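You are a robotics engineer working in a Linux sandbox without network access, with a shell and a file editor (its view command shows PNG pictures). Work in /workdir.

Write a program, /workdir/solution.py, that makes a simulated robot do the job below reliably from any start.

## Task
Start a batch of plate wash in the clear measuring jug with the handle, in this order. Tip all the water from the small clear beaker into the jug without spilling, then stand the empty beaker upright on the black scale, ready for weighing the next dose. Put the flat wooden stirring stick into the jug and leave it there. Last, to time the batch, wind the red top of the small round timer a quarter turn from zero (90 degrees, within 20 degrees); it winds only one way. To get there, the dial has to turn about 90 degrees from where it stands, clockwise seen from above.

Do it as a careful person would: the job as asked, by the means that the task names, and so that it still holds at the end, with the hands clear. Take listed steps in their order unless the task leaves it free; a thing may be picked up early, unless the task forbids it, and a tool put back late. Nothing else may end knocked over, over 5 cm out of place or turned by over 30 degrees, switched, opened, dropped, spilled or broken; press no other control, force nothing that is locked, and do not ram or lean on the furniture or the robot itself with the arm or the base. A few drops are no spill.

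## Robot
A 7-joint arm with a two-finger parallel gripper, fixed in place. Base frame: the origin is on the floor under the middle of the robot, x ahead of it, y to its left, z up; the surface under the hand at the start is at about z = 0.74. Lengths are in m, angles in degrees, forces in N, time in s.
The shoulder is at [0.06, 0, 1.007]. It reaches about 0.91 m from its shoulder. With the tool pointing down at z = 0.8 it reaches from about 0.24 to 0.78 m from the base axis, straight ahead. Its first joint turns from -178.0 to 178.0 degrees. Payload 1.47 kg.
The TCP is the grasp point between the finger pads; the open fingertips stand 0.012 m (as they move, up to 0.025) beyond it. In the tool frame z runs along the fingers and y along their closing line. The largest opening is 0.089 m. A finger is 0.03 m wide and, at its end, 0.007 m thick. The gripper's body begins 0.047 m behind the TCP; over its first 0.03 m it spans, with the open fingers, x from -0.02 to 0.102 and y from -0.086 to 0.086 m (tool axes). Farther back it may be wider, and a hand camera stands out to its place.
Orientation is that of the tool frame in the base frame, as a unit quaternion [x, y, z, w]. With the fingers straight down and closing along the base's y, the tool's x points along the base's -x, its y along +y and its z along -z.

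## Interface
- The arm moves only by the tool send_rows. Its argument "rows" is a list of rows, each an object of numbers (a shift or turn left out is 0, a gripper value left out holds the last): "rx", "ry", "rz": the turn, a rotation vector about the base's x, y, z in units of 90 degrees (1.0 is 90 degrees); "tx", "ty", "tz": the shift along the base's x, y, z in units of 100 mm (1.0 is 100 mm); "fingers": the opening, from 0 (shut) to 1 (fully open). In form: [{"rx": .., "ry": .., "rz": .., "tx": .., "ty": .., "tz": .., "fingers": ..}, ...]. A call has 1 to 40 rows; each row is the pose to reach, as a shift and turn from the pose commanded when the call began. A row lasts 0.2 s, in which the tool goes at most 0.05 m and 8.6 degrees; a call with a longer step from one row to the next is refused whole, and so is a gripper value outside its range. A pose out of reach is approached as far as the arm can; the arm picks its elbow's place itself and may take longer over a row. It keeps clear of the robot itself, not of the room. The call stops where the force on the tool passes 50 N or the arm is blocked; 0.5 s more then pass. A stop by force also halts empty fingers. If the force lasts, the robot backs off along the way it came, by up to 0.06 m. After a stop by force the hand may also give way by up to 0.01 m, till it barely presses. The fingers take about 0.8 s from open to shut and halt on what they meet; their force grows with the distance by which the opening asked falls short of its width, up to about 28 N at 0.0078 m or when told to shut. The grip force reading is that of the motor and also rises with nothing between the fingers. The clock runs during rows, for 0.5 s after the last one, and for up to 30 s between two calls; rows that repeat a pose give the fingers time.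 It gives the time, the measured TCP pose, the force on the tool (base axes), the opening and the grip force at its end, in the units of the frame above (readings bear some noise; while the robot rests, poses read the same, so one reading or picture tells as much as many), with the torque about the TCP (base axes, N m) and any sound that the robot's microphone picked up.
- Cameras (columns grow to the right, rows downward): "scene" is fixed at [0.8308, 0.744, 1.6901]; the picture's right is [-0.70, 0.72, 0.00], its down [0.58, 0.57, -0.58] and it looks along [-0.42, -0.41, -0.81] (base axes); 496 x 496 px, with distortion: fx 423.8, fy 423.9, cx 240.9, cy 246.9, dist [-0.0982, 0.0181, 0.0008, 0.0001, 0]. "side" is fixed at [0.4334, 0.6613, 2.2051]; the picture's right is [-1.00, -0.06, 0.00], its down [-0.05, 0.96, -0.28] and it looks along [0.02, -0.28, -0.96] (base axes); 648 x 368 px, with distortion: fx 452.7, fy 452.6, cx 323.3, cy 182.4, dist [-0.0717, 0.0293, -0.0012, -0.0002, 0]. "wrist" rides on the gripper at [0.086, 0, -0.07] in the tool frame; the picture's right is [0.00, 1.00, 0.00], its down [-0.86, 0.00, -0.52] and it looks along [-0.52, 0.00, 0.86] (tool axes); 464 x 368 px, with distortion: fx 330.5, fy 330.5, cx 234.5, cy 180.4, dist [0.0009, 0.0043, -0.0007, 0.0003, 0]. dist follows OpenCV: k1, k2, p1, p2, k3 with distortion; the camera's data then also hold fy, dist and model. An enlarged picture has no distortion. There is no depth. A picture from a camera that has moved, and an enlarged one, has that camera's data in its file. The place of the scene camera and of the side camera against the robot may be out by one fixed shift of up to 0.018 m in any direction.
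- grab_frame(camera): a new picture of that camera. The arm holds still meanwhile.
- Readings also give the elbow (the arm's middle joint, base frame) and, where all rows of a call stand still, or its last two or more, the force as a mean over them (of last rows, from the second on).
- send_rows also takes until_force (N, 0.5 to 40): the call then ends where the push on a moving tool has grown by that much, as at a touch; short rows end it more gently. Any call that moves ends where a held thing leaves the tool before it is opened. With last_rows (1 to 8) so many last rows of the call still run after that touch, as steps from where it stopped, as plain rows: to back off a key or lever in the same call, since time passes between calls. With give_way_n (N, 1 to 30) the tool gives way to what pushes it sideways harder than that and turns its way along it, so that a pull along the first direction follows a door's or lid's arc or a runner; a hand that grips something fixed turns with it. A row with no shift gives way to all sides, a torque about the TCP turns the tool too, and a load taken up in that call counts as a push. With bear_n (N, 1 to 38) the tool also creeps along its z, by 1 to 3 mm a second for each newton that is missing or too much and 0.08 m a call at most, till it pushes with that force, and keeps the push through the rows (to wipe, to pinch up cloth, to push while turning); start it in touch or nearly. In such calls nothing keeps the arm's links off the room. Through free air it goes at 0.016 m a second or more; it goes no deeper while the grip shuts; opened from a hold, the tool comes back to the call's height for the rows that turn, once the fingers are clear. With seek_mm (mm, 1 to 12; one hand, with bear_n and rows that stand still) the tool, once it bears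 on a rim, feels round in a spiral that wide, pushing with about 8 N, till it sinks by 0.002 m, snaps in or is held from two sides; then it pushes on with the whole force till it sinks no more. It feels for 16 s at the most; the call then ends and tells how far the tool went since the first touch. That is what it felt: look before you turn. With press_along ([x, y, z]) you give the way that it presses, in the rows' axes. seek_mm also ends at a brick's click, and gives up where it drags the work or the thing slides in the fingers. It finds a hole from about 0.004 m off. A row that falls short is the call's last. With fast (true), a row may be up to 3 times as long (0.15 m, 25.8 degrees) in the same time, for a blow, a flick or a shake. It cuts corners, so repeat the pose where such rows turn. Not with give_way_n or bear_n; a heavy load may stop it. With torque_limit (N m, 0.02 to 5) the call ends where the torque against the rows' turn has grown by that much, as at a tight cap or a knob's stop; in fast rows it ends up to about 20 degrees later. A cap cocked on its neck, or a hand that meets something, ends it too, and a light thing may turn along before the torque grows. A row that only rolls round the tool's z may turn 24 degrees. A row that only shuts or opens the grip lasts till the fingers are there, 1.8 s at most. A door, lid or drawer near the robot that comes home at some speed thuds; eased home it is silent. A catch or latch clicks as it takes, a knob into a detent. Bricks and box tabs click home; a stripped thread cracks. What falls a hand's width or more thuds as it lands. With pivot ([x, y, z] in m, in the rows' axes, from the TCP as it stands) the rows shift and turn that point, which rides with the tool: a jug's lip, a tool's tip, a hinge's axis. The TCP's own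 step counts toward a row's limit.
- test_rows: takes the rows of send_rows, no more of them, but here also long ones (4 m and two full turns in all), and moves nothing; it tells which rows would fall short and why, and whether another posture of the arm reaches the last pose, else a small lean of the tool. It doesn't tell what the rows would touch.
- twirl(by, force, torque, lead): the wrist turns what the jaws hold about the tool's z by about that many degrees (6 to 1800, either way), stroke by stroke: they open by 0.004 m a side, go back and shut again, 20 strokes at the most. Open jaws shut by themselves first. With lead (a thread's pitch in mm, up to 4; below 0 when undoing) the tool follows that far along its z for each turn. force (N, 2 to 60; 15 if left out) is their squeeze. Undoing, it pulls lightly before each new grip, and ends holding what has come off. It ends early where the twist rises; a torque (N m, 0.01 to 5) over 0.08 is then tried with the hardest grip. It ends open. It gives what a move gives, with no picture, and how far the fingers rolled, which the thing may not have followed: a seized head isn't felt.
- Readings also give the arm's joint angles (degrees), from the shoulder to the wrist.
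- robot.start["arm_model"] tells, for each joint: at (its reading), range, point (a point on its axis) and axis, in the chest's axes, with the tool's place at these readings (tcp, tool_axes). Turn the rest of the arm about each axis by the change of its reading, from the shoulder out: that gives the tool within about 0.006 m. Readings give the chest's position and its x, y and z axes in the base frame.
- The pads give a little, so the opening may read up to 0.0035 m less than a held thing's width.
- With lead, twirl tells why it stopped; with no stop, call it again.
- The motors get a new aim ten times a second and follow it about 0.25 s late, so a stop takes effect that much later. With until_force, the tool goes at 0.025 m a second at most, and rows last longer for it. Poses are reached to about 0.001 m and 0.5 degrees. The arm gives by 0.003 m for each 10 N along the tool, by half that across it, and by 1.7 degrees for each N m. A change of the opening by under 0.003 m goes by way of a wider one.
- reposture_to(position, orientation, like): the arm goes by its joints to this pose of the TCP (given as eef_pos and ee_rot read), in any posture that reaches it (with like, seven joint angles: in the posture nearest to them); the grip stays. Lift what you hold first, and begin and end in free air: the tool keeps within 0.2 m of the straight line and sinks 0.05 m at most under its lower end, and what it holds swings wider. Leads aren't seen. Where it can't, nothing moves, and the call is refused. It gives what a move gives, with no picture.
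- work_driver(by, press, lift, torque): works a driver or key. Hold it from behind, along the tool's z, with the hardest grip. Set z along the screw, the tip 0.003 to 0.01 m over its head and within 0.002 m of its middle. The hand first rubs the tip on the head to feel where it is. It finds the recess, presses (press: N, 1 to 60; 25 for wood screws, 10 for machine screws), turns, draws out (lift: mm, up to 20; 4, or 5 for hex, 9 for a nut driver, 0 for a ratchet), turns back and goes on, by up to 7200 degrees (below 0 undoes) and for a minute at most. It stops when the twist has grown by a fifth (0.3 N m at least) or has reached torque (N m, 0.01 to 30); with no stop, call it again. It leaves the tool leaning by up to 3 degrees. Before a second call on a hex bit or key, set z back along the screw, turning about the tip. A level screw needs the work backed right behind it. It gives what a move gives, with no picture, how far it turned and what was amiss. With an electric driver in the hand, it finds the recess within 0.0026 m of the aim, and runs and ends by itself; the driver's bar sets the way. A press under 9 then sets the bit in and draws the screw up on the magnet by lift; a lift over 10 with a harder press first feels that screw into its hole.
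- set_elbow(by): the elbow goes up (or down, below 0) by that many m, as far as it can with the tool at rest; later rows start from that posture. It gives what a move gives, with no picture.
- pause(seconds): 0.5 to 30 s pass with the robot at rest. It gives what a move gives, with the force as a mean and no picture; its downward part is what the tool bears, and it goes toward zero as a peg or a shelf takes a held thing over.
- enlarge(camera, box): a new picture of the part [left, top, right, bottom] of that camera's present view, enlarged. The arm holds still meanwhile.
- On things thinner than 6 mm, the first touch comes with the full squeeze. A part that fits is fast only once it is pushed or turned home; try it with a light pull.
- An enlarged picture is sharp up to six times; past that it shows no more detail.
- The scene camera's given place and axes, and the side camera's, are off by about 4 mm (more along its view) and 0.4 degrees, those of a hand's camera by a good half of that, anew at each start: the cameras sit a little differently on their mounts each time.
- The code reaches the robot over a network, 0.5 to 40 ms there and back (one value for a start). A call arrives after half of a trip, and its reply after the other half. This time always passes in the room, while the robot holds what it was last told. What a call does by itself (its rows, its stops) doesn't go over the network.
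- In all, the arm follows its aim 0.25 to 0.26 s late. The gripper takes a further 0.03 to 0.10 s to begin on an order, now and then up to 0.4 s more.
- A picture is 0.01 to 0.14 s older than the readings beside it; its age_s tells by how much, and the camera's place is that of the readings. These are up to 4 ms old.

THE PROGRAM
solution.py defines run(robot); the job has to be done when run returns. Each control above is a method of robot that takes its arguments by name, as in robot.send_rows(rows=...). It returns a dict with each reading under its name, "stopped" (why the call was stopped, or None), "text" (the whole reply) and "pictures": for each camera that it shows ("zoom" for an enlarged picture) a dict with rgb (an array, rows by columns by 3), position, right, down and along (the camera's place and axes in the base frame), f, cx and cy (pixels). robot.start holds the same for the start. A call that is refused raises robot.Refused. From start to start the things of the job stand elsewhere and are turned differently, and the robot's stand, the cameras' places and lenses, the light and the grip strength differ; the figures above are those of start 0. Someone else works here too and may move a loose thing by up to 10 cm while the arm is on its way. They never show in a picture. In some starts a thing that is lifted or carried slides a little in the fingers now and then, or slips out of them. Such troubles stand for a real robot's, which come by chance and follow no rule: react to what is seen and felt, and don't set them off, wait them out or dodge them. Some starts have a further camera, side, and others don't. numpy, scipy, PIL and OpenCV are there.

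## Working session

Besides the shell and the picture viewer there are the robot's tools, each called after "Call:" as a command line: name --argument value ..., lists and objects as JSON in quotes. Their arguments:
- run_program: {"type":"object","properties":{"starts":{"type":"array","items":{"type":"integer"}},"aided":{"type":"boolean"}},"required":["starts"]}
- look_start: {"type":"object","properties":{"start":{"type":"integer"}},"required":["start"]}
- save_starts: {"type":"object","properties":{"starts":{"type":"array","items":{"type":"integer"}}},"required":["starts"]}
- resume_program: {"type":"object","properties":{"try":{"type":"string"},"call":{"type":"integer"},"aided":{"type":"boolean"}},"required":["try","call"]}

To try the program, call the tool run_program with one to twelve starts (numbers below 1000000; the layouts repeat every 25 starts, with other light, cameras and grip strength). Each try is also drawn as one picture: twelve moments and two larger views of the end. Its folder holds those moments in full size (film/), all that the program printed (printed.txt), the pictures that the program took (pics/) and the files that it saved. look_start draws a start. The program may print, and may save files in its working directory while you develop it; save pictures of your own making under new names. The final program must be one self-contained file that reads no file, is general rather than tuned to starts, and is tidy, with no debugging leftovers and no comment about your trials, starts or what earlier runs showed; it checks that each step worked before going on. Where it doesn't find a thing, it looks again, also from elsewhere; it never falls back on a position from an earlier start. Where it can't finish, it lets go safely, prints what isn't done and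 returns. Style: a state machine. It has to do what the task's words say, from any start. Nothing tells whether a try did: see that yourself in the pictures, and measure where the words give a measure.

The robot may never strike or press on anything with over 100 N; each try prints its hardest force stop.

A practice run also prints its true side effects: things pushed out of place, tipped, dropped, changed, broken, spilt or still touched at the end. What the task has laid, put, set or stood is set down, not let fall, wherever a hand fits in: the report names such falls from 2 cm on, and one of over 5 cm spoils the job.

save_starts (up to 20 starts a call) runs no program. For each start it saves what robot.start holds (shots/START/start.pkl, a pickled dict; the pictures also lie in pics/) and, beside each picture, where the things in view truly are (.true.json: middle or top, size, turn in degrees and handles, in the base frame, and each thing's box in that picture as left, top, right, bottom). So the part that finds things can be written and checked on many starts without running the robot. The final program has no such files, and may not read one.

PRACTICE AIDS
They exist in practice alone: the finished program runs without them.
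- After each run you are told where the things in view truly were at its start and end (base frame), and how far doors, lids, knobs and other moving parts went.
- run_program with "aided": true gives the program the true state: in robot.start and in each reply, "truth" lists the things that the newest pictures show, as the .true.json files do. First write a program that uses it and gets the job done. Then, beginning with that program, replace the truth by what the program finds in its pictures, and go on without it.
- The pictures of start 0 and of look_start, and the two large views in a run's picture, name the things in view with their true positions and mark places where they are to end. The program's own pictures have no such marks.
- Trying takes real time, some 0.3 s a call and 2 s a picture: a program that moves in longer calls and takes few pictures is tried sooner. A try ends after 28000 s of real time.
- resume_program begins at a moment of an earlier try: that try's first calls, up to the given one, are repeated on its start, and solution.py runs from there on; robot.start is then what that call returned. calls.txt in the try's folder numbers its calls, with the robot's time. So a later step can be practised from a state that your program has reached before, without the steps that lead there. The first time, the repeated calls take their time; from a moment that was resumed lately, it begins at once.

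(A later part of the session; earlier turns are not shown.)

Call:
resume_program --try "019_start5" --call 40 --aided true

```text
start 5: the program ran to its end; ended at 87 s after 7 calls; force stops 0; side effects: beaker is still touched; picture: runs/025_start5/film.png
truly, at the start (base frame, m): lab beaker middle [0.43, 0.008, 0.787], turned 98.0 degrees; measuring jug middle [0.603, 0.232, 0.812], turned -73.0 degrees; bench scale pan top [0.62, 0.0, 0.758], turned -90.0 degrees; stirring stick middle [0.408, 0.298, 0.742], turned 63.0 degrees; dial middle [0.373, -0.243, 0.788], turned to 0.0 degrees (shut 0.0, open 355.0)
truly, at the end (base frame, m): lab beaker middle [0.429, 0.007, 0.955], turned 98.0 degrees; measuring jug middle [0.603, 0.232, 0.812], turned -73.0 degrees; bench scale pan top [0.62, 0.0, 0.758], turned -90.0 degrees; stirring stick middle [0.408, 0.298, 0.742], turned 63.0 degrees; dial middle [0.373, -0.243, 0.788], turned to 0.0 degrees (shut 0.0, open 355.0); bench scale tare button middle [0.516, -0.055, 0.759], slid to -0.0 (shut 0.0, open 0.002); bench scale middle [0.602, 0.0, 0.749], turned -90.0 degrees; timer middle [0.373, -0.243, 0.757], turned -48.0 degrees
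truly, parts that move: dial turns from 0 (shut) to 355 (open) degrees: 0 at the start, 0 to 0 on the way, 0 at the end; bench scale tare button slides from 0 (shut) to 2 (open) mm: -0 at the start, -0 to -0 on the way, -0 at the end
84.2 [0.4274, 0.0027, 0.9763] 0.0693 [0.1, 0.6, -2.0] None [([0.429, 0.007, 0.954], 0, 98.0)]
85.2 [0.4274, 0.0028, 0.9768] 0.0693 [-0.3, -0.3, -2.7] None [([0.429, 0.007, 0.955], 0, 98.0)]
86.2 [0.4274, 0.0029, 0.9768] 0.0693 [0.3, -0.7, -3.0] None [([0.429, 0.007, 0.955], 0, 98.0)]
```

```bash
cd /workdir && ls && cat dev/build.sh && wc -l src/* && cat src/00_head.py src/10_arm.py
```

```text
dev
pics
runs
shots
solution.py
src
start0
cd /workdir; cat src/00_head.py src/10_arm.py src/20_plan.py src/30_hand.py src/40_sight.py src/50_job.py > solution.py
[ "$1" = spy ] && cat dev/spy.py >> solution.py
python3 -m py_compile solution.py; rm -rf __pycache__; wc -l solution.py
  142 src/00_head.py
  184 src/10_arm.py
  293 src/20_plan.py
  119 src/30_hand.py
  353 src/40_sight.py
  349 src/50_job.py
 1440 total
"""Start a batch of plate wash: pour the beaker into the jug, stand it on the scale, put the stick
into the jug and wind the timer a quarter turn.

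Poses are 4 x 4 matrices in the base frame; lengths are in m and angles in degrees. Most helpers
take whole stacks of poses, so that many ways of doing a step can be rated at once.
"""
from collections import Counter
from dataclasses import dataclass, replace

import cv2
import numpy as np
from scipy import fft, ndimage
from scipy.spatial.transform import Rotation

X, Y, Z = np.eye(3)

# The robot.
FULL_OPENING = 0.089
PAD_HALF_WIDTH = 0.016
SHOULDER = np.array([0.06, 0.0, 1.007])
MAST = (-0.10, 0.18, 0.035, 2.0)            # x, y, radius, top
COLUMN = (0.06, 0.0, 0.065, 1.06)

# The things of the job. Heights count from the table.
TABLE = 0.74
BEAKER_RADIUS, BEAKER_HEIGHT = 0.0355, 0.095
JUG_RADIUS, JUG_HEIGHT = 0.06, 0.145
SCALE_HEIGHT = 0.018
SCALE_SIDES = (-0.127, 0.093, 0.084)        # front, back and half width, from the pan's middle
STICK_LENGTH, STICK_WIDTH, STICK_THICKNESS = 0.25, 0.022, 0.005
TIMER_RADIUS, TIMER_BASE, TIMER_HEIGHT = 0.031, 0.034, 0.062


# ---------------------------------------------------------------- geometry

def heading(angle):
    angle = np.radians(angle)
    return np.stack([np.cos(angle), np.sin(angle), np.zeros_like(angle)], -1)


def bearing(point):
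    """Direction of a point as seen from the shoulder."""
    return np.degrees(np.arctan2(point[..., 1] - SHOULDER[1], point[..., 0] - SHOULDER[0]))


def wrap(angle):
    return (angle + 180) % 360 - 180


def norm(vector):
    return np.linalg.norm(vector, axis=-1)


def shift(vector):
    vector = np.asarray(vector, float)
    pose = np.tile(np.eye(4), vector.shape[:-1] + (1, 1))
    pose[..., :3, 3] = vector
    return pose


def turn(axis, angle=1.0):
    vector = np.asarray(axis, float) * np.radians(angle)[..., None]
    pose = shift(np.zeros_like(vector))
    matrices = Rotation.from_rotvec(vector.reshape(-1, 3)).as_matrix()
    pose[..., :3, :3] = matrices.reshape(vector.shape + (3,))
    return pose


def place(pose):
    return pose[..., :3, 3]


def apply(pose, points):
    return points @ np.swapaxes(pose[..., :3, :3], -1, -2) + pose[..., None, :3, 3]


def inverse(pose):
    return np.linalg.inv(pose)


def turn_between(a, b):
    """Rotation vector, about the base's axes, that takes pose a's orientation to pose b's."""
    matrices = b[..., :3, :3] @ np.swapaxes(a[..., :3, :3], -1, -2)
    vectors = Rotation.from_matrix(matrices.reshape(-1, 3, 3)).as_rotvec(degrees=True)
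    return vectors.reshape(matrices.shape[:-1])


def blend(a, b, share):
    share = np.asarray(share)[..., None]
    pose = turn(turn_between(a, b) * share) @ a
    pose[..., :3, 3] = place(a) + (place(b) - place(a)) * share
    return pose


def line(a, b, steps):
    """Poses on the straight way from a to b, without a."""
    return blend(a[..., None, :, :], b[..., None, :, :], np.linspace(0, 1, steps + 1)[1:])


def about_shoulder(angle):
    return shift(SHOULDER) @ turn(Z, angle) @ shift(-SHOULDER)


def sweep(a, b, steps):
    """Like line, but round the robot's column."""
    start, end = np.broadcast_arrays(bearing(place(a)), bearing(place(b)))
    radial = line(about_shoulder(-start) @ a, about_shoulder(-end) @ b, steps)
    return about_shoulder(np.linspace(start, end, steps + 1, axis=-1)[..., 1:]) @ radial


def chain(*paths):
    stack = np.broadcast_shapes(*(path.shape[:-3] for path in paths))
    return np.concatenate([np.broadcast_to(p, stack + p.shape[-3:]) for p in paths], -3)


def pointing(azimuth, pitch):
    """The tool pointing towards an azimuth and down by a pitch, with its camera on top."""
    level = np.eye(4)
    level[:3, :3] = np.column_stack([Z, -Y, X])
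    return turn(Z, azimuth) @ turn(Y, pitch) @ level


def combinations(*ranges):
    return [axis.ravel().astype(float) for axis in np.meshgrid(*ranges, indexing="ij")]


def excess(value, free, limit):
    """Cost of a value: 0 up to free, 1 at limit and infinite beyond it."""
    share = np.maximum((value - free) / (limit - free), 0)
    return np.where(share <= 1, share ** 2, np.inf)


@dataclass
class Thing:
    """Where a thing stands: the middle of its foot and the direction of its own x axis."""
    foot: np.ndarray
    yaw: float = 0.0

    @property
    def pose(self):
        return shift(self.foot) @ turn(Z, self.yaw)


# ---------------------------------------------------------------- the arm and what it must avoid

HAND_CAMERA = shift([0.086, 0, -0.0704]) @ turn(Y, -31.13) @ turn(Z, 90.0)


def finger_reach(opening):
    """How far the fingertips stand beyond the TCP; they swing forward as they close."""
    return np.sqrt(0.055 ** 2 - (0.0355 - (FULL_OPENING - opening) / 2) ** 2) - 0.030


def hand_balls(opening):
    """The hand as balls (x, y, z, radius) in the tool frame; the fingertips come first."""
    tip, half = finger_reach(opening), opening / 2
    finger = [(x, half + 0.007, tip - back, 0.009)
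              for back in (0.008, 0.024) for x in (-0.008, 0.008)]
    finger += [(0, half + 0.012, tip - 0.044, 0.016), (0, half + 0.031, 1.4 * tip - 0.083, 0.017),
               (0, 0.033, -0.068, 0.025), (0, 0.024, -0.100, 0.033), (0, 0.012, -0.135, 0.042)]
    balls = [(x, side * y, z, r) for x, y, z, r in finger for side in (-1, 1)]
    balls += [(0, 0, -0.068, 0.025), (-0.042, 0, -0.100, 0.027), (0.093, 0, -0.082, 0.023),
              (0.060, 0, -0.108, 0.014), (0, 0, -0.175, 0.055)]
    return np.array(balls)


def beaker_balls():
    """The beaker's wall as balls, in a frame at the middle of its rim."""
    angle, depth = combinations(np.arange(0, 360, 45), np.linspace(0.006, BEAKER_HEIGHT - 0.006, 4))
    centres = heading(angle) * (BEAKER_RADIUS - 0.007) - depth[:, None] * Z
    return np.column_stack([centres, np.full(len(centres), 0.009)])


def stick_balls():
    along = np.linspace(-1, 1, 9) * (STICK_LENGTH / 2 - 0.008)
    return np.column_stack([along[:, None] * X, np.full(len(along), STICK_WIDTH / 2)])


def moved_balls(pose, balls):
    centres = apply(pose, balls[:, :3])
    return np.concatenate([centres, np.broadcast_to(balls[:, 3:], centres.shape[:-1] + (1,))], -1)


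POSTS = {                                   # each thing as upright posts: x, y, radius, height
    "beaker": [(0, 0, BEAKER_RADIUS + 0.003, BEAKER_HEIGHT)],
    "jug": [(0, 0, JUG_RADIUS + 0.001, JUG_HEIGHT), (-0.05, 0, 0.026, JUG_HEIGHT),
            (0.078, 0, 0.021, JUG_HEIGHT - 0.012)],
    "scale": [(0.02, 0, 0.1, SCALE_HEIGHT), (-0.06, 0, 0.1, SCALE_HEIGHT)],
    "stick": [(x, 0, 0.02, STICK_THICKNESS) for x in np.linspace(-0.11, 0.11, 6)],
    "leaning stick": [(0.06, 0, 0.025, 0.185), (0.09, 0, 0.025, 0.22)],
    "timer": [(0, 0, TIMER_RADIUS + 0.001, TIMER_HEIGHT)],
}


def posts_of(things, without=()):
    posts = [(*apply(thing.pose, np.array([[x, y, 0]]))[0, :2], radius, thing.foot[2] + height)
             for name, thing in things.items() if name not in without
             for x, y, radius, height in POSTS[name]]
    return np.array(posts).reshape(-1, 4)


def gaps(balls, posts):
    """Gap between each ball and the nearest post, up to 0.05."""
    flat = balls.reshape(-1, 4).astype(np.float32)
    result = np.full(len(flat), 0.05, np.float32)
    bottom = flat[:, 2] - flat[:, 3]
    for x, y, radius, top in posts:
        low = np.flatnonzero(bottom < top + 0.05)
        ball = flat[low]
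        beside, above = np.hypot(ball[:, 0] - x, ball[:, 1] - y) - radius, ball[:, 2] - top
        gap = np.where((beside > 0) & (above > 0), np.hypot(beside, above), np.maximum(beside, above))
        result[low] = np.minimum(result[low], gap - ball[:, 3])
    return result.reshape(balls.shape[:-1])


class Kinematics:
    """Foretells the arm's postures: like the robot, it moves the joints as little as it can."""

    def __init__(self, start):
        model = start["arm_model"]
        chest = shift(start["chest position"])
        chest[:3, :3] = np.transpose(start["chest axes"])
        axes = np.array(model["axis"]) @ chest[:3, :3].T
        self.axes = axes / norm(axes)[:, None]
        self.points = apply(chest, np.array(model["point"]))
        self.zero = np.array(model["at"])
        self.low, self.high = np.transpose(model["range"])
        self.tool = shift(model["tcp"])
        self.tool[:3, :3] = Rotation.from_matrix(np.transpose(model["tool_axes"])).as_matrix()
        self.tool = chest @ self.tool
        self.cross = np.cross(np.eye(3), self.axes[:, None])

    def forward(self, joints):
        """The tool's pose, and a point on each joint's axis with that axis."""
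        angles = np.radians(joints - self.zero)[..., None, None]
        turns = np.eye(3) + np.sin(angles) * self.cross + (1 - np.cos(angles)) * (self.cross @ self.cross)
        rotation, points, axes = turns[..., 0, :, :], [], []
        point = np.broadcast_to(self.points[0], joints.shape[:-1] + (3,))
        links = np.diff(np.vstack([self.points, place(self.tool)]), axis=0)
        for i in range(7):
            if i:
                rotation = rotation @ turns[..., i, :, :]
            points.append(point)
            axes.append(rotation @ self.axes[i])
            point = point + rotation @ links[i]
        pose = shift(point)
        pose[..., :3, :3] = rotation @ self.tool[:3, :3]
        return pose, np.stack(points, -2), np.stack(axes, -2)

    def solve(self, joints, goal, rounds, free=np.ones(7)):
        """Joints near the given ones that reach the goal, and the miss before the last round."""
        for _ in range(rounds):
            pose, points, axes = self.forward(joints)
            twist = np.cross(pose[..., :3, :3], goal[..., :3, :3], axis=-2).sum(-1) / 2
            error = np.concatenate([place(goal) - place(pose), twist], -1)
            rates = np.concatenate([np.cross(axes, place(pose)[..., None, :] - points), axes], -1)
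            rates = rates * free[:, None]
            square = np.swapaxes(rates, -1, -2) @ rates + 1e-5 * np.eye(6)
            step = np.degrees(rates @ np.linalg.solve(square, error[..., None]))[..., 0]
            joints = joints + step / np.maximum(np.abs(step).max(-1, keepdims=True) / 25, 1)
        facing = np.sum(pose[..., :3, :3] * goal[..., :3, :3], (-1, -2)) > 2
        return joints, np.where(facing, norm(error[..., :3]) + 0.1 * norm(error[..., 3:]), 1.0)

    def postures(self, goals):
        """Elbow-up postures that reach the goals, each with the index of its goal."""
        seeds = np.array([(-swing / 2, 10, swing, 100, roll, bend, 0.0) for swing in (0, -45, 45)
                          for roll, bend in ((0, 60), (0, -40), (90, 60), (-90, 60))])
        index, seed = (a.astype(int) for a in combinations(range(len(goals)), range(len(seeds))))
        joints, goals = seeds[seed], goals[index]
        joints[:, 0] += bearing(place(goals))
        seen = inverse(self.forward(joints)[0]) @ goals
        joints[:, 6] = np.degrees(np.arctan2(seen[:, 1, 0] - seen[:, 0, 1], seen[:, 0, 0] + seen[:, 1, 1]))
        joints, miss = self.solve(joints, goals, 20, free=np.array([1.0, 1, 0, 1, 1, 1, 1]))
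        joints = wrap(joints)
        good = np.flatnonzero((miss < 1e-4) & np.isfinite(self.strain(joints)))
        keys = np.column_stack([index[good], np.round(joints[good] / 5)])
        good = good[np.unique(keys, axis=0, return_index=True)[1]]
        return joints[good], index[good]

    def track(self, joints, path):
        """The postures along each path, from the given start."""
        joints = np.broadcast_to(joints, path.shape[:-3] + (7,))
        trail, worst = [joints], 0.0
        for step in range(path.shape[-3]):
            joints, miss = self.solve(joints, path[..., step, :, :], 3)
            trail.append(joints)
            worst = np.maximum(worst, miss)
        return np.stack(trail, -2), worst

    def strain(self, joints):
        """Cost of coming near a joint's stop, a straight or folded elbow or a lowered shoulder."""
        margin = np.minimum(joints - self.low, self.high - joints).min(-1)
        return (excess(margin, 30, 5) + excess(joints[..., 3], 60, 33) + excess(joints[..., 3], 140, 165)
                + excess(np.abs(joints[..., 1]), 70, 110))

    def arm_balls(self, joints):
        """The arm from the elbow to the wrist as balls; the three round the wrist come last."""
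        pose, points, _ = self.forward(joints)
        elbow, wrist = points[..., 3, :], points[..., 5, :]
        centres = [elbow + share * (wrist - elbow) for share in (0, 0.25, 0.5, 0.75, 1)]
        centres += [place(pose) - back * pose[..., :3, 2] for back in (0.225, 0.275)]
        radii = np.array([0.08, 0.08, 0.07, 0.07, 0.07, 0.048, 0.048])
        centres = np.stack(centres, -2)
        return np.concatenate([centres, np.broadcast_to(radii[:, None], centres.shape[:-1] + (1,))], -1)

    def arm_cost(self, trail, posts):
        balls = self.arm_balls(trail)
        gap = np.minimum(gaps(balls, np.vstack([posts, MAST])), balls[..., 2] - balls[..., 3] - TABLE)
        gap = np.minimum(gap.min((-1, -2)), gaps(balls[..., -3:, :], [COLUMN]).min((-1, -2)))
        return self.strain(trail).max(-1) + excess(gap, 0.045, 0.008)

    def rate(self, joints, path, posts):
        """What it costs the arm to follow each path, and the posture in which it ends."""
        trail, miss = self.track(joints, path)
        jump = np.abs(np.diff(trail, axis=-2)).max((-1, -2))
        cost = excess(miss, 0.001, 0.002) + excess(jump, 10, 28) + self.arm_cost(trail[..., 1:, :], posts)
        return cost, trail[..., -1, :]


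def hand_cost(path, opening, posts):
    """Cost of the hand passing near the posts or the table."""
    balls = moved_balls(path, hand_balls(opening))
    gap = gaps(balls, np.vstack([posts, MAST, COLUMN])).min((-1, -2))
    gap = np.minimum(gap, (balls[..., 8:, 2] - balls[..., 8:, 3]).min((-1, -2)) - TABLE)
    return excess(gap, 0.025, 0.005)
```

```bash
cd /workdir && cat src/20_plan.py src/30_hand.py
```

```text
# ---------------------------------------------------------------- planning

CARRY_HEIGHT = TABLE + JUG_HEIGHT + 0.035   # of the beaker's foot
CLEAR_HEIGHT = TABLE + 0.26                 # of the empty hand
BEAKER_GRIP_DEPTH = 0.026                   # below the rim
DRY_TILT, FULL_TILT = 40, 112               # no water runs out yet; all of it has
TILTS = np.arange(0, FULL_TILT + 1, 8)
STICK_OPENING = 0.05
STICK_STUB = 0.030                          # from the grip to the stick's near end
STICK_LEAN = 30
STICK_ROCK = 16
STICK_LIFT = JUG_HEIGHT + 0.04


@dataclass
class Plan:
    """One way of doing a step: the posture it begins in, its poses and its cost."""
    cost: float
    joints: np.ndarray
    poses: dict


def best_of(cost, joints, **poses):
    if not np.isfinite(cost).any():
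        return None
    i = np.argmin(cost)
    return Plan(cost[i], joints[i], {name: value[i] for name, value in poses.items()})


def cheapest(cost, count, groups=None):
    """Indices of the lowest finite costs, at most count in each group."""
    order = np.argsort(cost)
    order = order[np.isfinite(cost[order])]
    if groups is None:
        return order[:count]
    kept = [order[groups[order] == group][:count] for group in np.unique(groups)]
    return np.concatenate(kept) if kept else order


def raised(pose, height):
    """The pose lifted to a height, and drawn in as far as a stretched arm needs that."""
    here = place(pose)
    inward = 0.4 * np.maximum(norm((here - SHOULDER)[..., :2]) - 0.62, 0)
    return shift((height - here[..., 2:]) * Z - inward[..., None] * heading(bearing(here))) @ pose


def backed(pose, back, up):
    return shift(up * Z) @ pose @ shift(-back * Z)


def rocked(grasp, azimuth, angle):
    """A hand on the table, rocked over its fingertips' edge so that it points towards an azimuth."""
    edge = place(grasp @ shift(finger_reach(STICK_WIDTH) * Z)) - PAD_HALF_WIDTH * heading(azimuth)
    return shift(edge) @ turn(heading(azimuth + 90), -angle) @ shift(-edge) @ grasp


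def beaker_grip(pitch):
    """The tool's pose in an upright frame at the middle of the beaker's rim."""
    return shift([-0.007, 0, -BEAKER_GRIP_DEPTH]) @ pointing(0 * pitch, pitch)


def pour_path(grip, side, facing, jug):
    """Poses that tip the beaker about its lip, as low over the jug as the hand allows.

    The beaker tips towards `side` of its own frame, which is the azimuth `facing` in the room;
    the lip stays a little short of the jug's middle, and on the near side of a far jug.
    """
    lip = shift(-BEAKER_RADIUS * X) @ turn(Z, -side)
    tipped = turn(Y, TILTS) @ lip[:, None]
    balls = np.concatenate([moved_balls(tipped @ grip[:, None], hand_balls(2 * BEAKER_RADIUS)),
                            moved_balls(tipped, beaker_balls())], -2)
    inward = np.clip(0.3 * (norm((jug.foot - SHOULDER)[:2]) - 0.8), 0, 0.024) * heading(bearing(jug.foot))
    frame = shift(jug.foot + JUG_HEIGHT * Z - inward) @ turn(Z, facing) @ shift(-0.012 * X)
    height = np.full(tipped.shape[:2], 0.02)
    for x, y, radius, top in posts_of({"jug": jug}):
        post = apply(inverse(frame), np.array([[x, y, top]]))[:, None]
        beside = np.maximum(norm((balls[..., :3] - post)[..., :2]) - radius, 0)
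        reach = balls[..., 3] + 0.016
        rise = post[..., 2] + np.sqrt(np.maximum(reach ** 2 - beside ** 2, 0)) - balls[..., 2]
        height = np.maximum(height, np.where(beside < reach, rise, 0).max(-1))
    height[:, 0] = np.maximum(height[:, 0], CARRY_HEIGHT + BEAKER_HEIGHT - TABLE - JUG_HEIGHT)
    for _ in range(3):
        height[:, 1:] = np.maximum(height[:, 1:], height[:, :-1] - 0.012)
        height[:, :-1] = np.maximum(height[:, :-1], height[:, 1:] - 0.012)
    return frame[:, None] @ shift(height[..., None] * Z) @ tipped @ grip[:, None], height


class Planner:
    """Rates many ways of doing each step and picks the one with the most room to spare."""

    def __init__(self, kinematics, things):
        self.kinematics, self.things = kinematics, things

    def posts(self, *without):
        return posts_of(self.things, without)

    def onward(self, joints, path, cost, posts, count, groups=None):
        """Adds the arm's cost to the most promising paths; the others are given up."""
        chosen = cheapest(cost, count, groups)
        total, end = np.full(len(cost), np.inf), np.array(np.broadcast_to(joints, (len(cost), 7)))
        if len(chosen):
            total[chosen], end[chosen] = self.kinematics.rate(end[chosen], path[chosen], posts)
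        return total + cost, end

    def entries(self, path, cost, posts):
        """Postures from which to follow each path: costs, first and last postures, path indices."""
        usable = np.flatnonzero(np.isfinite(cost))
        if not len(usable):
            return np.zeros(0), np.zeros((0, 7)), np.zeros((0, 7)), usable
        joints, index = self.kinematics.postures(path[usable, 0])
        index = usable[index]
        habit = 0.15 * np.abs(joints[:, 2]) / 45 + 0.3 * (joints[:, 4] / 135) ** 2 + 0.5 * (joints[:, 5] < 0)
        cost, end = self.onward(joints, path[index], cost[index] + habit, posts, 3000)
        return cost, joints, end, index

    def view(self, target, distance, joints, avoid=None):
        """A posture in which the hand camera looks at a point from as far overhead as it can."""
        middle = bearing(target)
        azimuth, pitch = combinations(middle + np.arange(-60, 61, 20), [62, 52, 42, 32, 22])
        camera = shift(target) @ pointing(azimuth, pitch + 28) @ shift(-distance * Z)
        pose = camera @ turn(Y, 28.0) @ shift(-place(HAND_CAMERA))
        cost = hand_cost(pose[:, None], FULL_OPENING, self.posts())
        cost += (62 - pitch) / 30 + np.abs(azimuth - middle) / 200
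        if avoid is not None:
            cost += 3.0 * (norm(turn_between(avoid, pose)) < 35)
        cost, entry, _, index = self.entries(pose[:, None], cost, self.posts())
        return best_of(cost + np.abs(entry - joints).max(-1) / 400, entry, pose=pose[index])

    def take_beaker(self, full):
        """A grip on the beaker from which it can also be poured, if full, and stood on the scale."""
        beaker = self.things["beaker"]
        azimuth, pitch = combinations(bearing(beaker.foot) + np.arange(-120, 121, 15), [20, 30, 40, 50])
        grip = beaker_grip(pitch)
        grasp = shift(beaker.foot + BEAKER_HEIGHT * Z) @ turn(Z, azimuth) @ grip
        near = backed(grasp, 0.04, 0.04)
        hover = raised(near, CLEAR_HEIGHT)
        lifted = shift((CARRY_HEIGHT - beaker.foot[2]) * Z) @ grasp
        path = chain(hover[:, None], line(hover, near, 5), line(near, grasp, 2), line(grasp, lifted, 6))
        posts = self.posts("beaker")
        cost = hand_cost(path, FULL_OPENING, posts) + np.abs(pitch - 35) / 50
        cost, entry, joints, index = self.entries(path, cost, posts)
        spout = wrap(beaker.yaw + 180 - azimuth[index])
        kept = cheapest(cost, 1, index * 2 + (entry[:, 5] > 0))
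        kept = kept[cheapest((cost + 0.3 * (np.abs(spout) > 75))[kept], 7, pitch[index[kept]])]
        cost, joints, start = cost[kept], joints[kept], lifted[index[kept]]
        if full and len(kept):
            pour_cost, joints, pour, which = self.pours(joints, start, grip[index[kept]], spout[kept], 100)
            cost = cost[which] + pour_cost
            best = cheapest(cost, 2, which)
            best = best[cheapest(cost[best], 24)]
            kept, cost, joints, start = kept[which[best]], cost[best], joints[best], pour[best, 0]
        if not len(kept):
            return None
        stand_cost, _, which = self.stands(joints, start, grip[index[kept]])
        held = index[kept[which]]
        return best_of(cost[which] + stand_cost, entry[kept[which]],
                       hover=hover[held], near=near[held], grasp=grasp[held])

    def pours(self, joints, start, grip, spout, count):
        """Ways to carry the beaker to the jug, tip it and right it, for each of several holds."""
        jug, posts = self.things["jug"], self.posts("beaker", "jug")
        which, offset, side = combinations(range(len(start)), np.arange(-120, 121, 15),
                                           [-90, -75, -60, -40, -20, 0, 20, 40, 60, 75, 90])
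        which = which.astype(int)
        facing = bearing(jug.foot) + offset + side
        pour, height = pour_path(grip[which], side, facing, jug)
        wrist = place(pour) - 0.247 * pour[..., :3, 2]
        cost = (excess(norm(wrist - SHOULDER).max(-1), 0.62, 0.73) / 2
                + excess(wrist[..., 2].min(-1), TABLE + 0.25, TABLE + 0.1) / 2
                + excess(np.abs(side), 40, 95) + 8 * height[:, TILTS >= 56].mean(-1)
                + 0.6 * np.minimum(np.abs(wrap(side - spout[which])) / 45, 1))
        chosen = cheapest(cost, count, which)
        which, pour, cost = which[chosen], pour[chosen], cost[chosen]
        path = chain(sweep(start[which], pour[:, 0], 16), pour[:, 1:], pour[:, -3::-2])
        cost = cost + hand_cost(path[:, ::2], 2 * BEAKER_RADIUS, posts)
        cost, end = self.onward(joints[which], path, cost, self.posts("beaker"), len(cost))
        return cost, end, pour, which

    def stands(self, joints, start, grip):
        """Ways to carry the beaker to the middle of the scale's pan and leave it there."""
        foot = self.things["scale"].foot + SCALE_HEIGHT * Z
        which, offset = combinations(range(len(start)), np.arange(-100, 101, 12.5))
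        which, posts = which.astype(int), self.posts("beaker")
        down = shift(foot + BEAKER_HEIGHT * Z) @ turn(Z, bearing(foot) + offset) @ grip[which]
        low, away = shift(0.05 * Z) @ down, backed(down, 0.05, 0.03)
        above, clear = raised(down, place(down)[:, 2:] + CARRY_HEIGHT - foot[2]), raised(away, CLEAR_HEIGHT)
        path = chain(sweep(start[which], above, 16), line(above, low, 4), line(low, down, 2),
                     line(down, away, 2), line(away, clear, 4))
        cost = hand_cost(path[:, 15:], FULL_OPENING, posts) + np.abs(offset) / 400
        rim = path[:, 15:21] @ inverse(grip[which])[:, None]
        cost += excess(gaps(moved_balls(rim, beaker_balls()), self.posts("beaker", "scale")).min((-1, -2)),
                       0.02, 0.0)
        cost, _ = self.onward(joints[which], path, cost, posts, len(cost))
        return cost, dict(above=above, low=low, down=down), which

    def pour(self, joints, start, grip, spout):
        """How to pour the held beaker, such that the scale can be reached afterwards."""
        cost, end, pour, _ = self.pours(joints[None], start[None], grip[None], np.array([spout]), 200)
        best = cheapest(cost, 12)
        if not len(best):
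            return None
        stand_cost, _, which = self.stands(end[best], pour[best, 0], np.tile(grip, (len(best), 1, 1)))
        row = best[which]
        return best_of(cost[row] + np.minimum(stand_cost, 20), end[row], pour=pour[row])

    def stand(self, joints, start, grip):
        cost, poses, _ = self.stands(joints[None], start[None], grip[None])
        return best_of(cost, np.tile(joints, (len(cost), 1)), **poses)

    def take_stick(self):
        """A grip across the stick near one end, with which it can also be leant in the jug.

        Only the fingertips get hold of a stick that lies flat, so the hand then rocks back over
        their edge: the table turns the stick deeper in between the pads.
        """
        stick, posts = self.things["stick"], self.posts("stick")
        posts = posts[posts[:, 3] > stick.foot[2] + 0.001]
        end, flip, style = combinations([0, 180], [0, 180], range(5))
        pitch, rock = np.array([(90, STICK_ROCK), (90, 0), (75, 0), (60, 0), (45, 0)], float)[style.astype(int)].T
        corner = np.column_stack([PAD_HALF_WIDTH * (pitch < 90), 0 * pitch,
                                  np.full(len(pitch), -finger_reach(STICK_WIDTH))])
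        hold = shift((STICK_LENGTH / 2 - STICK_STUB) * X)
        grasp = stick.pose @ turn(Z, end) @ hold @ pointing(flip, pitch) @ shift(corner)
        seated = rocked(grasp, stick.yaw + end, rock)
        grip = inverse(stick.pose @ turn(Z, end)) @ seated
        near, lifted = backed(grasp, 0.02, 0.04), shift(STICK_LIFT * Z) @ seated
        hover = raised(near, CLEAR_HEIGHT)
        path = chain(hover[:, None], line(hover, near, 6), line(near, grasp, 2), line(grasp, seated, 3),
                     line(seated, lifted, 6))
        cost = hand_cost(path, STICK_OPENING, posts) + (90 - pitch) / 30 + 2.0 * (rock == 0)
        cost, entry, joints, index = self.entries(path, cost, posts)
        kept = cheapest(cost, 2, index)
        kept = kept[cheapest(cost[kept], 14)]
        if not len(kept):
            return None
        lean_cost, _, which = self.leans(joints[kept], lifted[index[kept]], grip[index[kept]], 60)
        held = index[kept[which]]
        return best_of(cost[kept[which]] + lean_cost, entry[kept[which]], hover=hover[held], near=near[held],
                       grasp=grasp[held], end=end[held], rock=rock[held])

    def leans(self, joints, start, grip, count):
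        """Ways to lower the stick, its -x end first, into the jug till it nearly rests on the rim."""
        jug, posts = self.things["jug"], self.posts("stick")
        which, azimuth, roll = combinations(range(len(start)), bearing(jug.foot) + np.arange(0, 360, 20),
                                            np.arange(0, 360, 30))
        which = which.astype(int)
        hang = turn(Y, STICK_LEAN - 90.0) @ turn(X, roll) @ shift(STICK_LENGTH / 2 * X) @ grip[which]
        above, inside, down = (shift(jug.foot) @ turn(Z, azimuth) @ shift(tip) @ hang for tip in
                               ([-0.015, 0, JUG_HEIGHT + 0.04], [-0.02, 0, 0.07], [-0.03, 0, 0.005]))
        wrist = place(above) - 0.247 * above[:, :3, 2]
        cost = (excess(norm(wrist - SHOULDER), 0.62, 0.73) / 2 + excess(wrist[:, 2], TABLE + 0.3, TABLE + 0.15)
                + norm(turn_between(start[which], above)) / 200 + 0.5 * np.abs(np.sin(np.radians(roll)))
                + 0.3 * (np.abs(wrap(azimuth - jug.yaw - 180)) < 35))
        chosen = cheapest(cost, count, which)
        cost, which, roll, azimuth, above, inside, down = (
            value[chosen] for value in (cost, which, roll, azimuth, above, inside, down))
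        away = backed(down, 0.05, 0.01)
        carry = sweep(start[which], above, 18)
        tip = place(carry @ inverse(grip[which])[:, None] @ shift(-STICK_LENGTH / 2 * X))
        carry[..., 2, 3] += np.maximum(np.minimum(tip[:, :1, 2], tip[:, -1:, 2]) - tip[..., 2], 0)
        path = chain(carry, line(above, inside, 4), line(inside, down, 3), line(down, away, 2),
                     line(away, raised(away, TABLE + 0.32), 3))
        stick = moved_balls(carry @ inverse(grip[which])[:, None], stick_balls())
        cost += excess(gaps(stick, np.vstack([posts, COLUMN, MAST])).min((-1, -2)), 0.03, 0.01)
        cost += hand_cost(path, STICK_OPENING, posts)
        cost, _ = self.onward(joints[which], path, cost, posts, len(cost))
        return cost, dict(carry=carry, inside=inside, down=down, azimuth=azimuth, roll=roll), which

    def lean(self, joints, start, grip):
        cost, poses, _ = self.leans(joints[None], start[None], grip[None], 200)
        return best_of(cost, np.tile(joints, (len(cost), 1)), **poses)

    def wind(self, angle):
        """A grip on the timer's top that can turn it by that angle, or by an even part of it."""
        timer, posts = self.things["timer"], self.posts("timer")
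        offset, pitch, parts = combinations(np.arange(-120, 121, 15), [90, 75, 60, 50, 40], [1, 2])
        stroke = angle / parts
        ahead = np.interp(pitch, [45, 65, 80, 90], [0.001, 0.006, 0.012, PAD_HALF_WIDTH])
        grip = (shift(-ahead[:, None] * X) @ pointing(0 * pitch, pitch)
                @ shift([PAD_HALF_WIDTH, 0, -finger_reach(2 * TIMER_RADIUS)]))
        start = bearing(timer.foot) + offset + stroke / 2
        azimuth = start[:, None] - stroke[:, None] * np.linspace(0, 1, 13)
        turning = shift(timer.foot + (TIMER_BASE + 0.003) * Z) @ turn(Z, azimuth) @ grip[:, None]
        near, away = (backed(turning[:, i], 0.035, 0.02) for i in (0, -1))
        hover, clear = (raised(pose, TABLE + 0.28) for pose in (near, away))
        path = chain(hover[:, None], line(hover, near, 6), turning, line(turning[:, -1], away, 2),
                     line(away, clear, 6))
        cost = hand_cost(path, FULL_OPENING, posts) + (90 - pitch) / 40 + 1.2 * (parts - 1) + np.abs(offset) / 300
        cost, entry, _, index = self.entries(path, cost, posts)
        return best_of(cost, entry, hover=hover[index], near=near[index], grasp=turning[index, 0],
                       stroke=stroke[index])


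# ---------------------------------------------------------------- moving

class Trouble(Exception):
    """A step did not work; the message says what was seen or felt."""


class Hand:
    """Moves the tool and keeps the newest readings."""

    def __init__(self, robot):
        self.robot = robot
        self.kinematics = Kinematics(robot.start)
        self.note(robot.start)

    def note(self, reply, aim=None):
        self.reply = reply
        self.joints = np.array(reply["joint angles"], float)
        self.opening = reply["grip_width"]
        self.pose = shift(reply["eef_pos"])
        self.pose[:3, :3] = Rotation.from_quat(reply["ee_rot"]).as_matrix()
        self.aim = aim if aim is not None and self.miss(aim) < 0.005 else self.pose

    def miss(self, poses):
        """How far the tool is from poses; a degree counts as 2 mm."""
        return np.maximum(norm(place(poses) - place(self.pose)), 0.002 * norm(turn_between(poses, self.pose)))

    def rows(self, poses):
        values = np.column_stack([(place(poses) - place(self.aim)) * 10, turn_between(self.aim, poses) / 90])
        return [dict(zip(("tx", "ty", "tz", "rx", "ry", "rz"), row)) for row in values.tolist()]

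    def follow(self, path, speed=0.15, spin=30.0, **options):
        """Goes through the poses with a soft start and stop; tells whether it got to the end."""
        path = chain(self.aim[None], path)
        rows = np.maximum(norm(np.diff(place(path), axis=0)) / speed,
                          norm(turn_between(path[:-1], path[1:])) / spin) / 0.2
        marks = np.concatenate([[0], np.cumsum(rows + 1e-6)])
        calls = int(np.ceil(marks[-1] / 36))
        for call in range(calls):
            count = int(np.ceil(marks[-1] / calls)) + 2
            pace = np.minimum(np.minimum(np.arange(1, count + 1), np.arange(count, 0, -1)), 3)
            along = (call + np.cumsum(pace) / pace.sum()) * marks[-1] / calls
            at = np.interp(along, marks, np.arange(len(path)))
            before = np.minimum(at.astype(int), len(path) - 2)
            poses = blend(path[before], path[before + 1], at - before)
            reply = self.robot.send_rows(rows=self.rows(poses), **options)
            self.note(reply, None if reply["stopped"] else poses[-1])
            if reply["stopped"] or self.miss(poses[-1]) > 0.012:
                return False
        return True

    def go(self, *poses, **options):
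        """Like follow, for moves that have to get to their end."""
        path = chain(*(np.reshape(pose, (-1, 4, 4)) for pose in poses))
        if not self.follow(path, **options):
            raise Trouble(f"a move ended early ({self.reply['stopped']})")

    def retrace(self, path):
        """Goes back to the start of a path from wherever on it the tool stands."""
        self.go(path[np.argmin(self.miss(path))::-1])

    def lower(self, depth, force):
        """Sinks till it touches something; tells whether it did."""
        arrived = self.follow((shift(-depth * Z) @ self.aim)[None], speed=0.012, until_force=force)
        return not arrived

    def fingers(self, opening):
        self.note(self.robot.send_rows(rows=[{"fingers": opening / FULL_OPENING}]), self.aim)

    def is_shut(self):
        return self.reply["gripper_force"] > 8 or self.opening < 0.005

    def holds(self, width):
        return self.is_shut() and abs(self.opening - width) < 0.006

    def weight(self, seconds=2.0):
        self.note(self.robot.pause(seconds=seconds), self.aim)
        return -self.reply["mean force"][2]

    def travel(self, goal, posts):
        """Goes by the joints to a posture, by way of a high one where things stand between."""
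        def high(joints):
            return np.array([bearing(place(self.kinematics.forward(joints)[0])), 0, 0, 90, 0, 70, joints[6]])

        def cost(trail):
            poses = self.kinematics.forward(trail)[0][3:-3]
            return (hand_cost(poses, self.opening, posts) + len(trail) / 60
                    + np.minimum(self.kinematics.arm_cost(trail[3:-3], posts), 10))

        start = self.joints
        ways = [[], [(high(start) + high(goal)) / 2], [high(start)], [high(goal)], [high(start), high(goal)]]
        trails = [np.vstack([np.linspace(a, b, 21) for a, b in zip([start] + way, way + [goal])])
                  for way in ways]
        costs = np.array([cost(trail) for trail in trails])
        for trail in [trails[i] for i in cheapest(costs, 5)] or trails[-1:]:
            try:
                for leg in trail.reshape(-1, 21, 7):
                    self.reposture(leg)
                return
            except self.robot.Refused:
                if norm(self.joints - start) > 1:
                    break
        raise Trouble("the arm found no way to its next posture")

    def reposture(self, trail):
        """Follows a straight line of postures, in parts where the tool would swing wide."""
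        poses = self.kinematics.forward(trail)[0]
        places = place(poses)
        swing = norm(places - np.linspace(places[0], places[-1], len(trail))).max()
        if len(trail) > 3 and (swing > 0.1 or places[:, 2].min() < places[[0, -1], 2].min() - 0.03):
            self.reposture(trail[:len(trail) // 2 + 1])
            self.reposture(trail[len(trail) // 2:])
        elif np.abs(trail[-1] - self.joints).max() > 0.3:
            quaternion = Rotation.from_matrix(poses[-1, :3, :3]).as_quat()
            self.note(self.robot.reposture_to(position=places[-1].tolist(), orientation=quaternion.tolist(),
                                              like=trail[-1].tolist()), poses[-1])
            if self.reply["stopped"]:
                raise Trouble(f"a move ended early ({self.reply['stopped']})")
```

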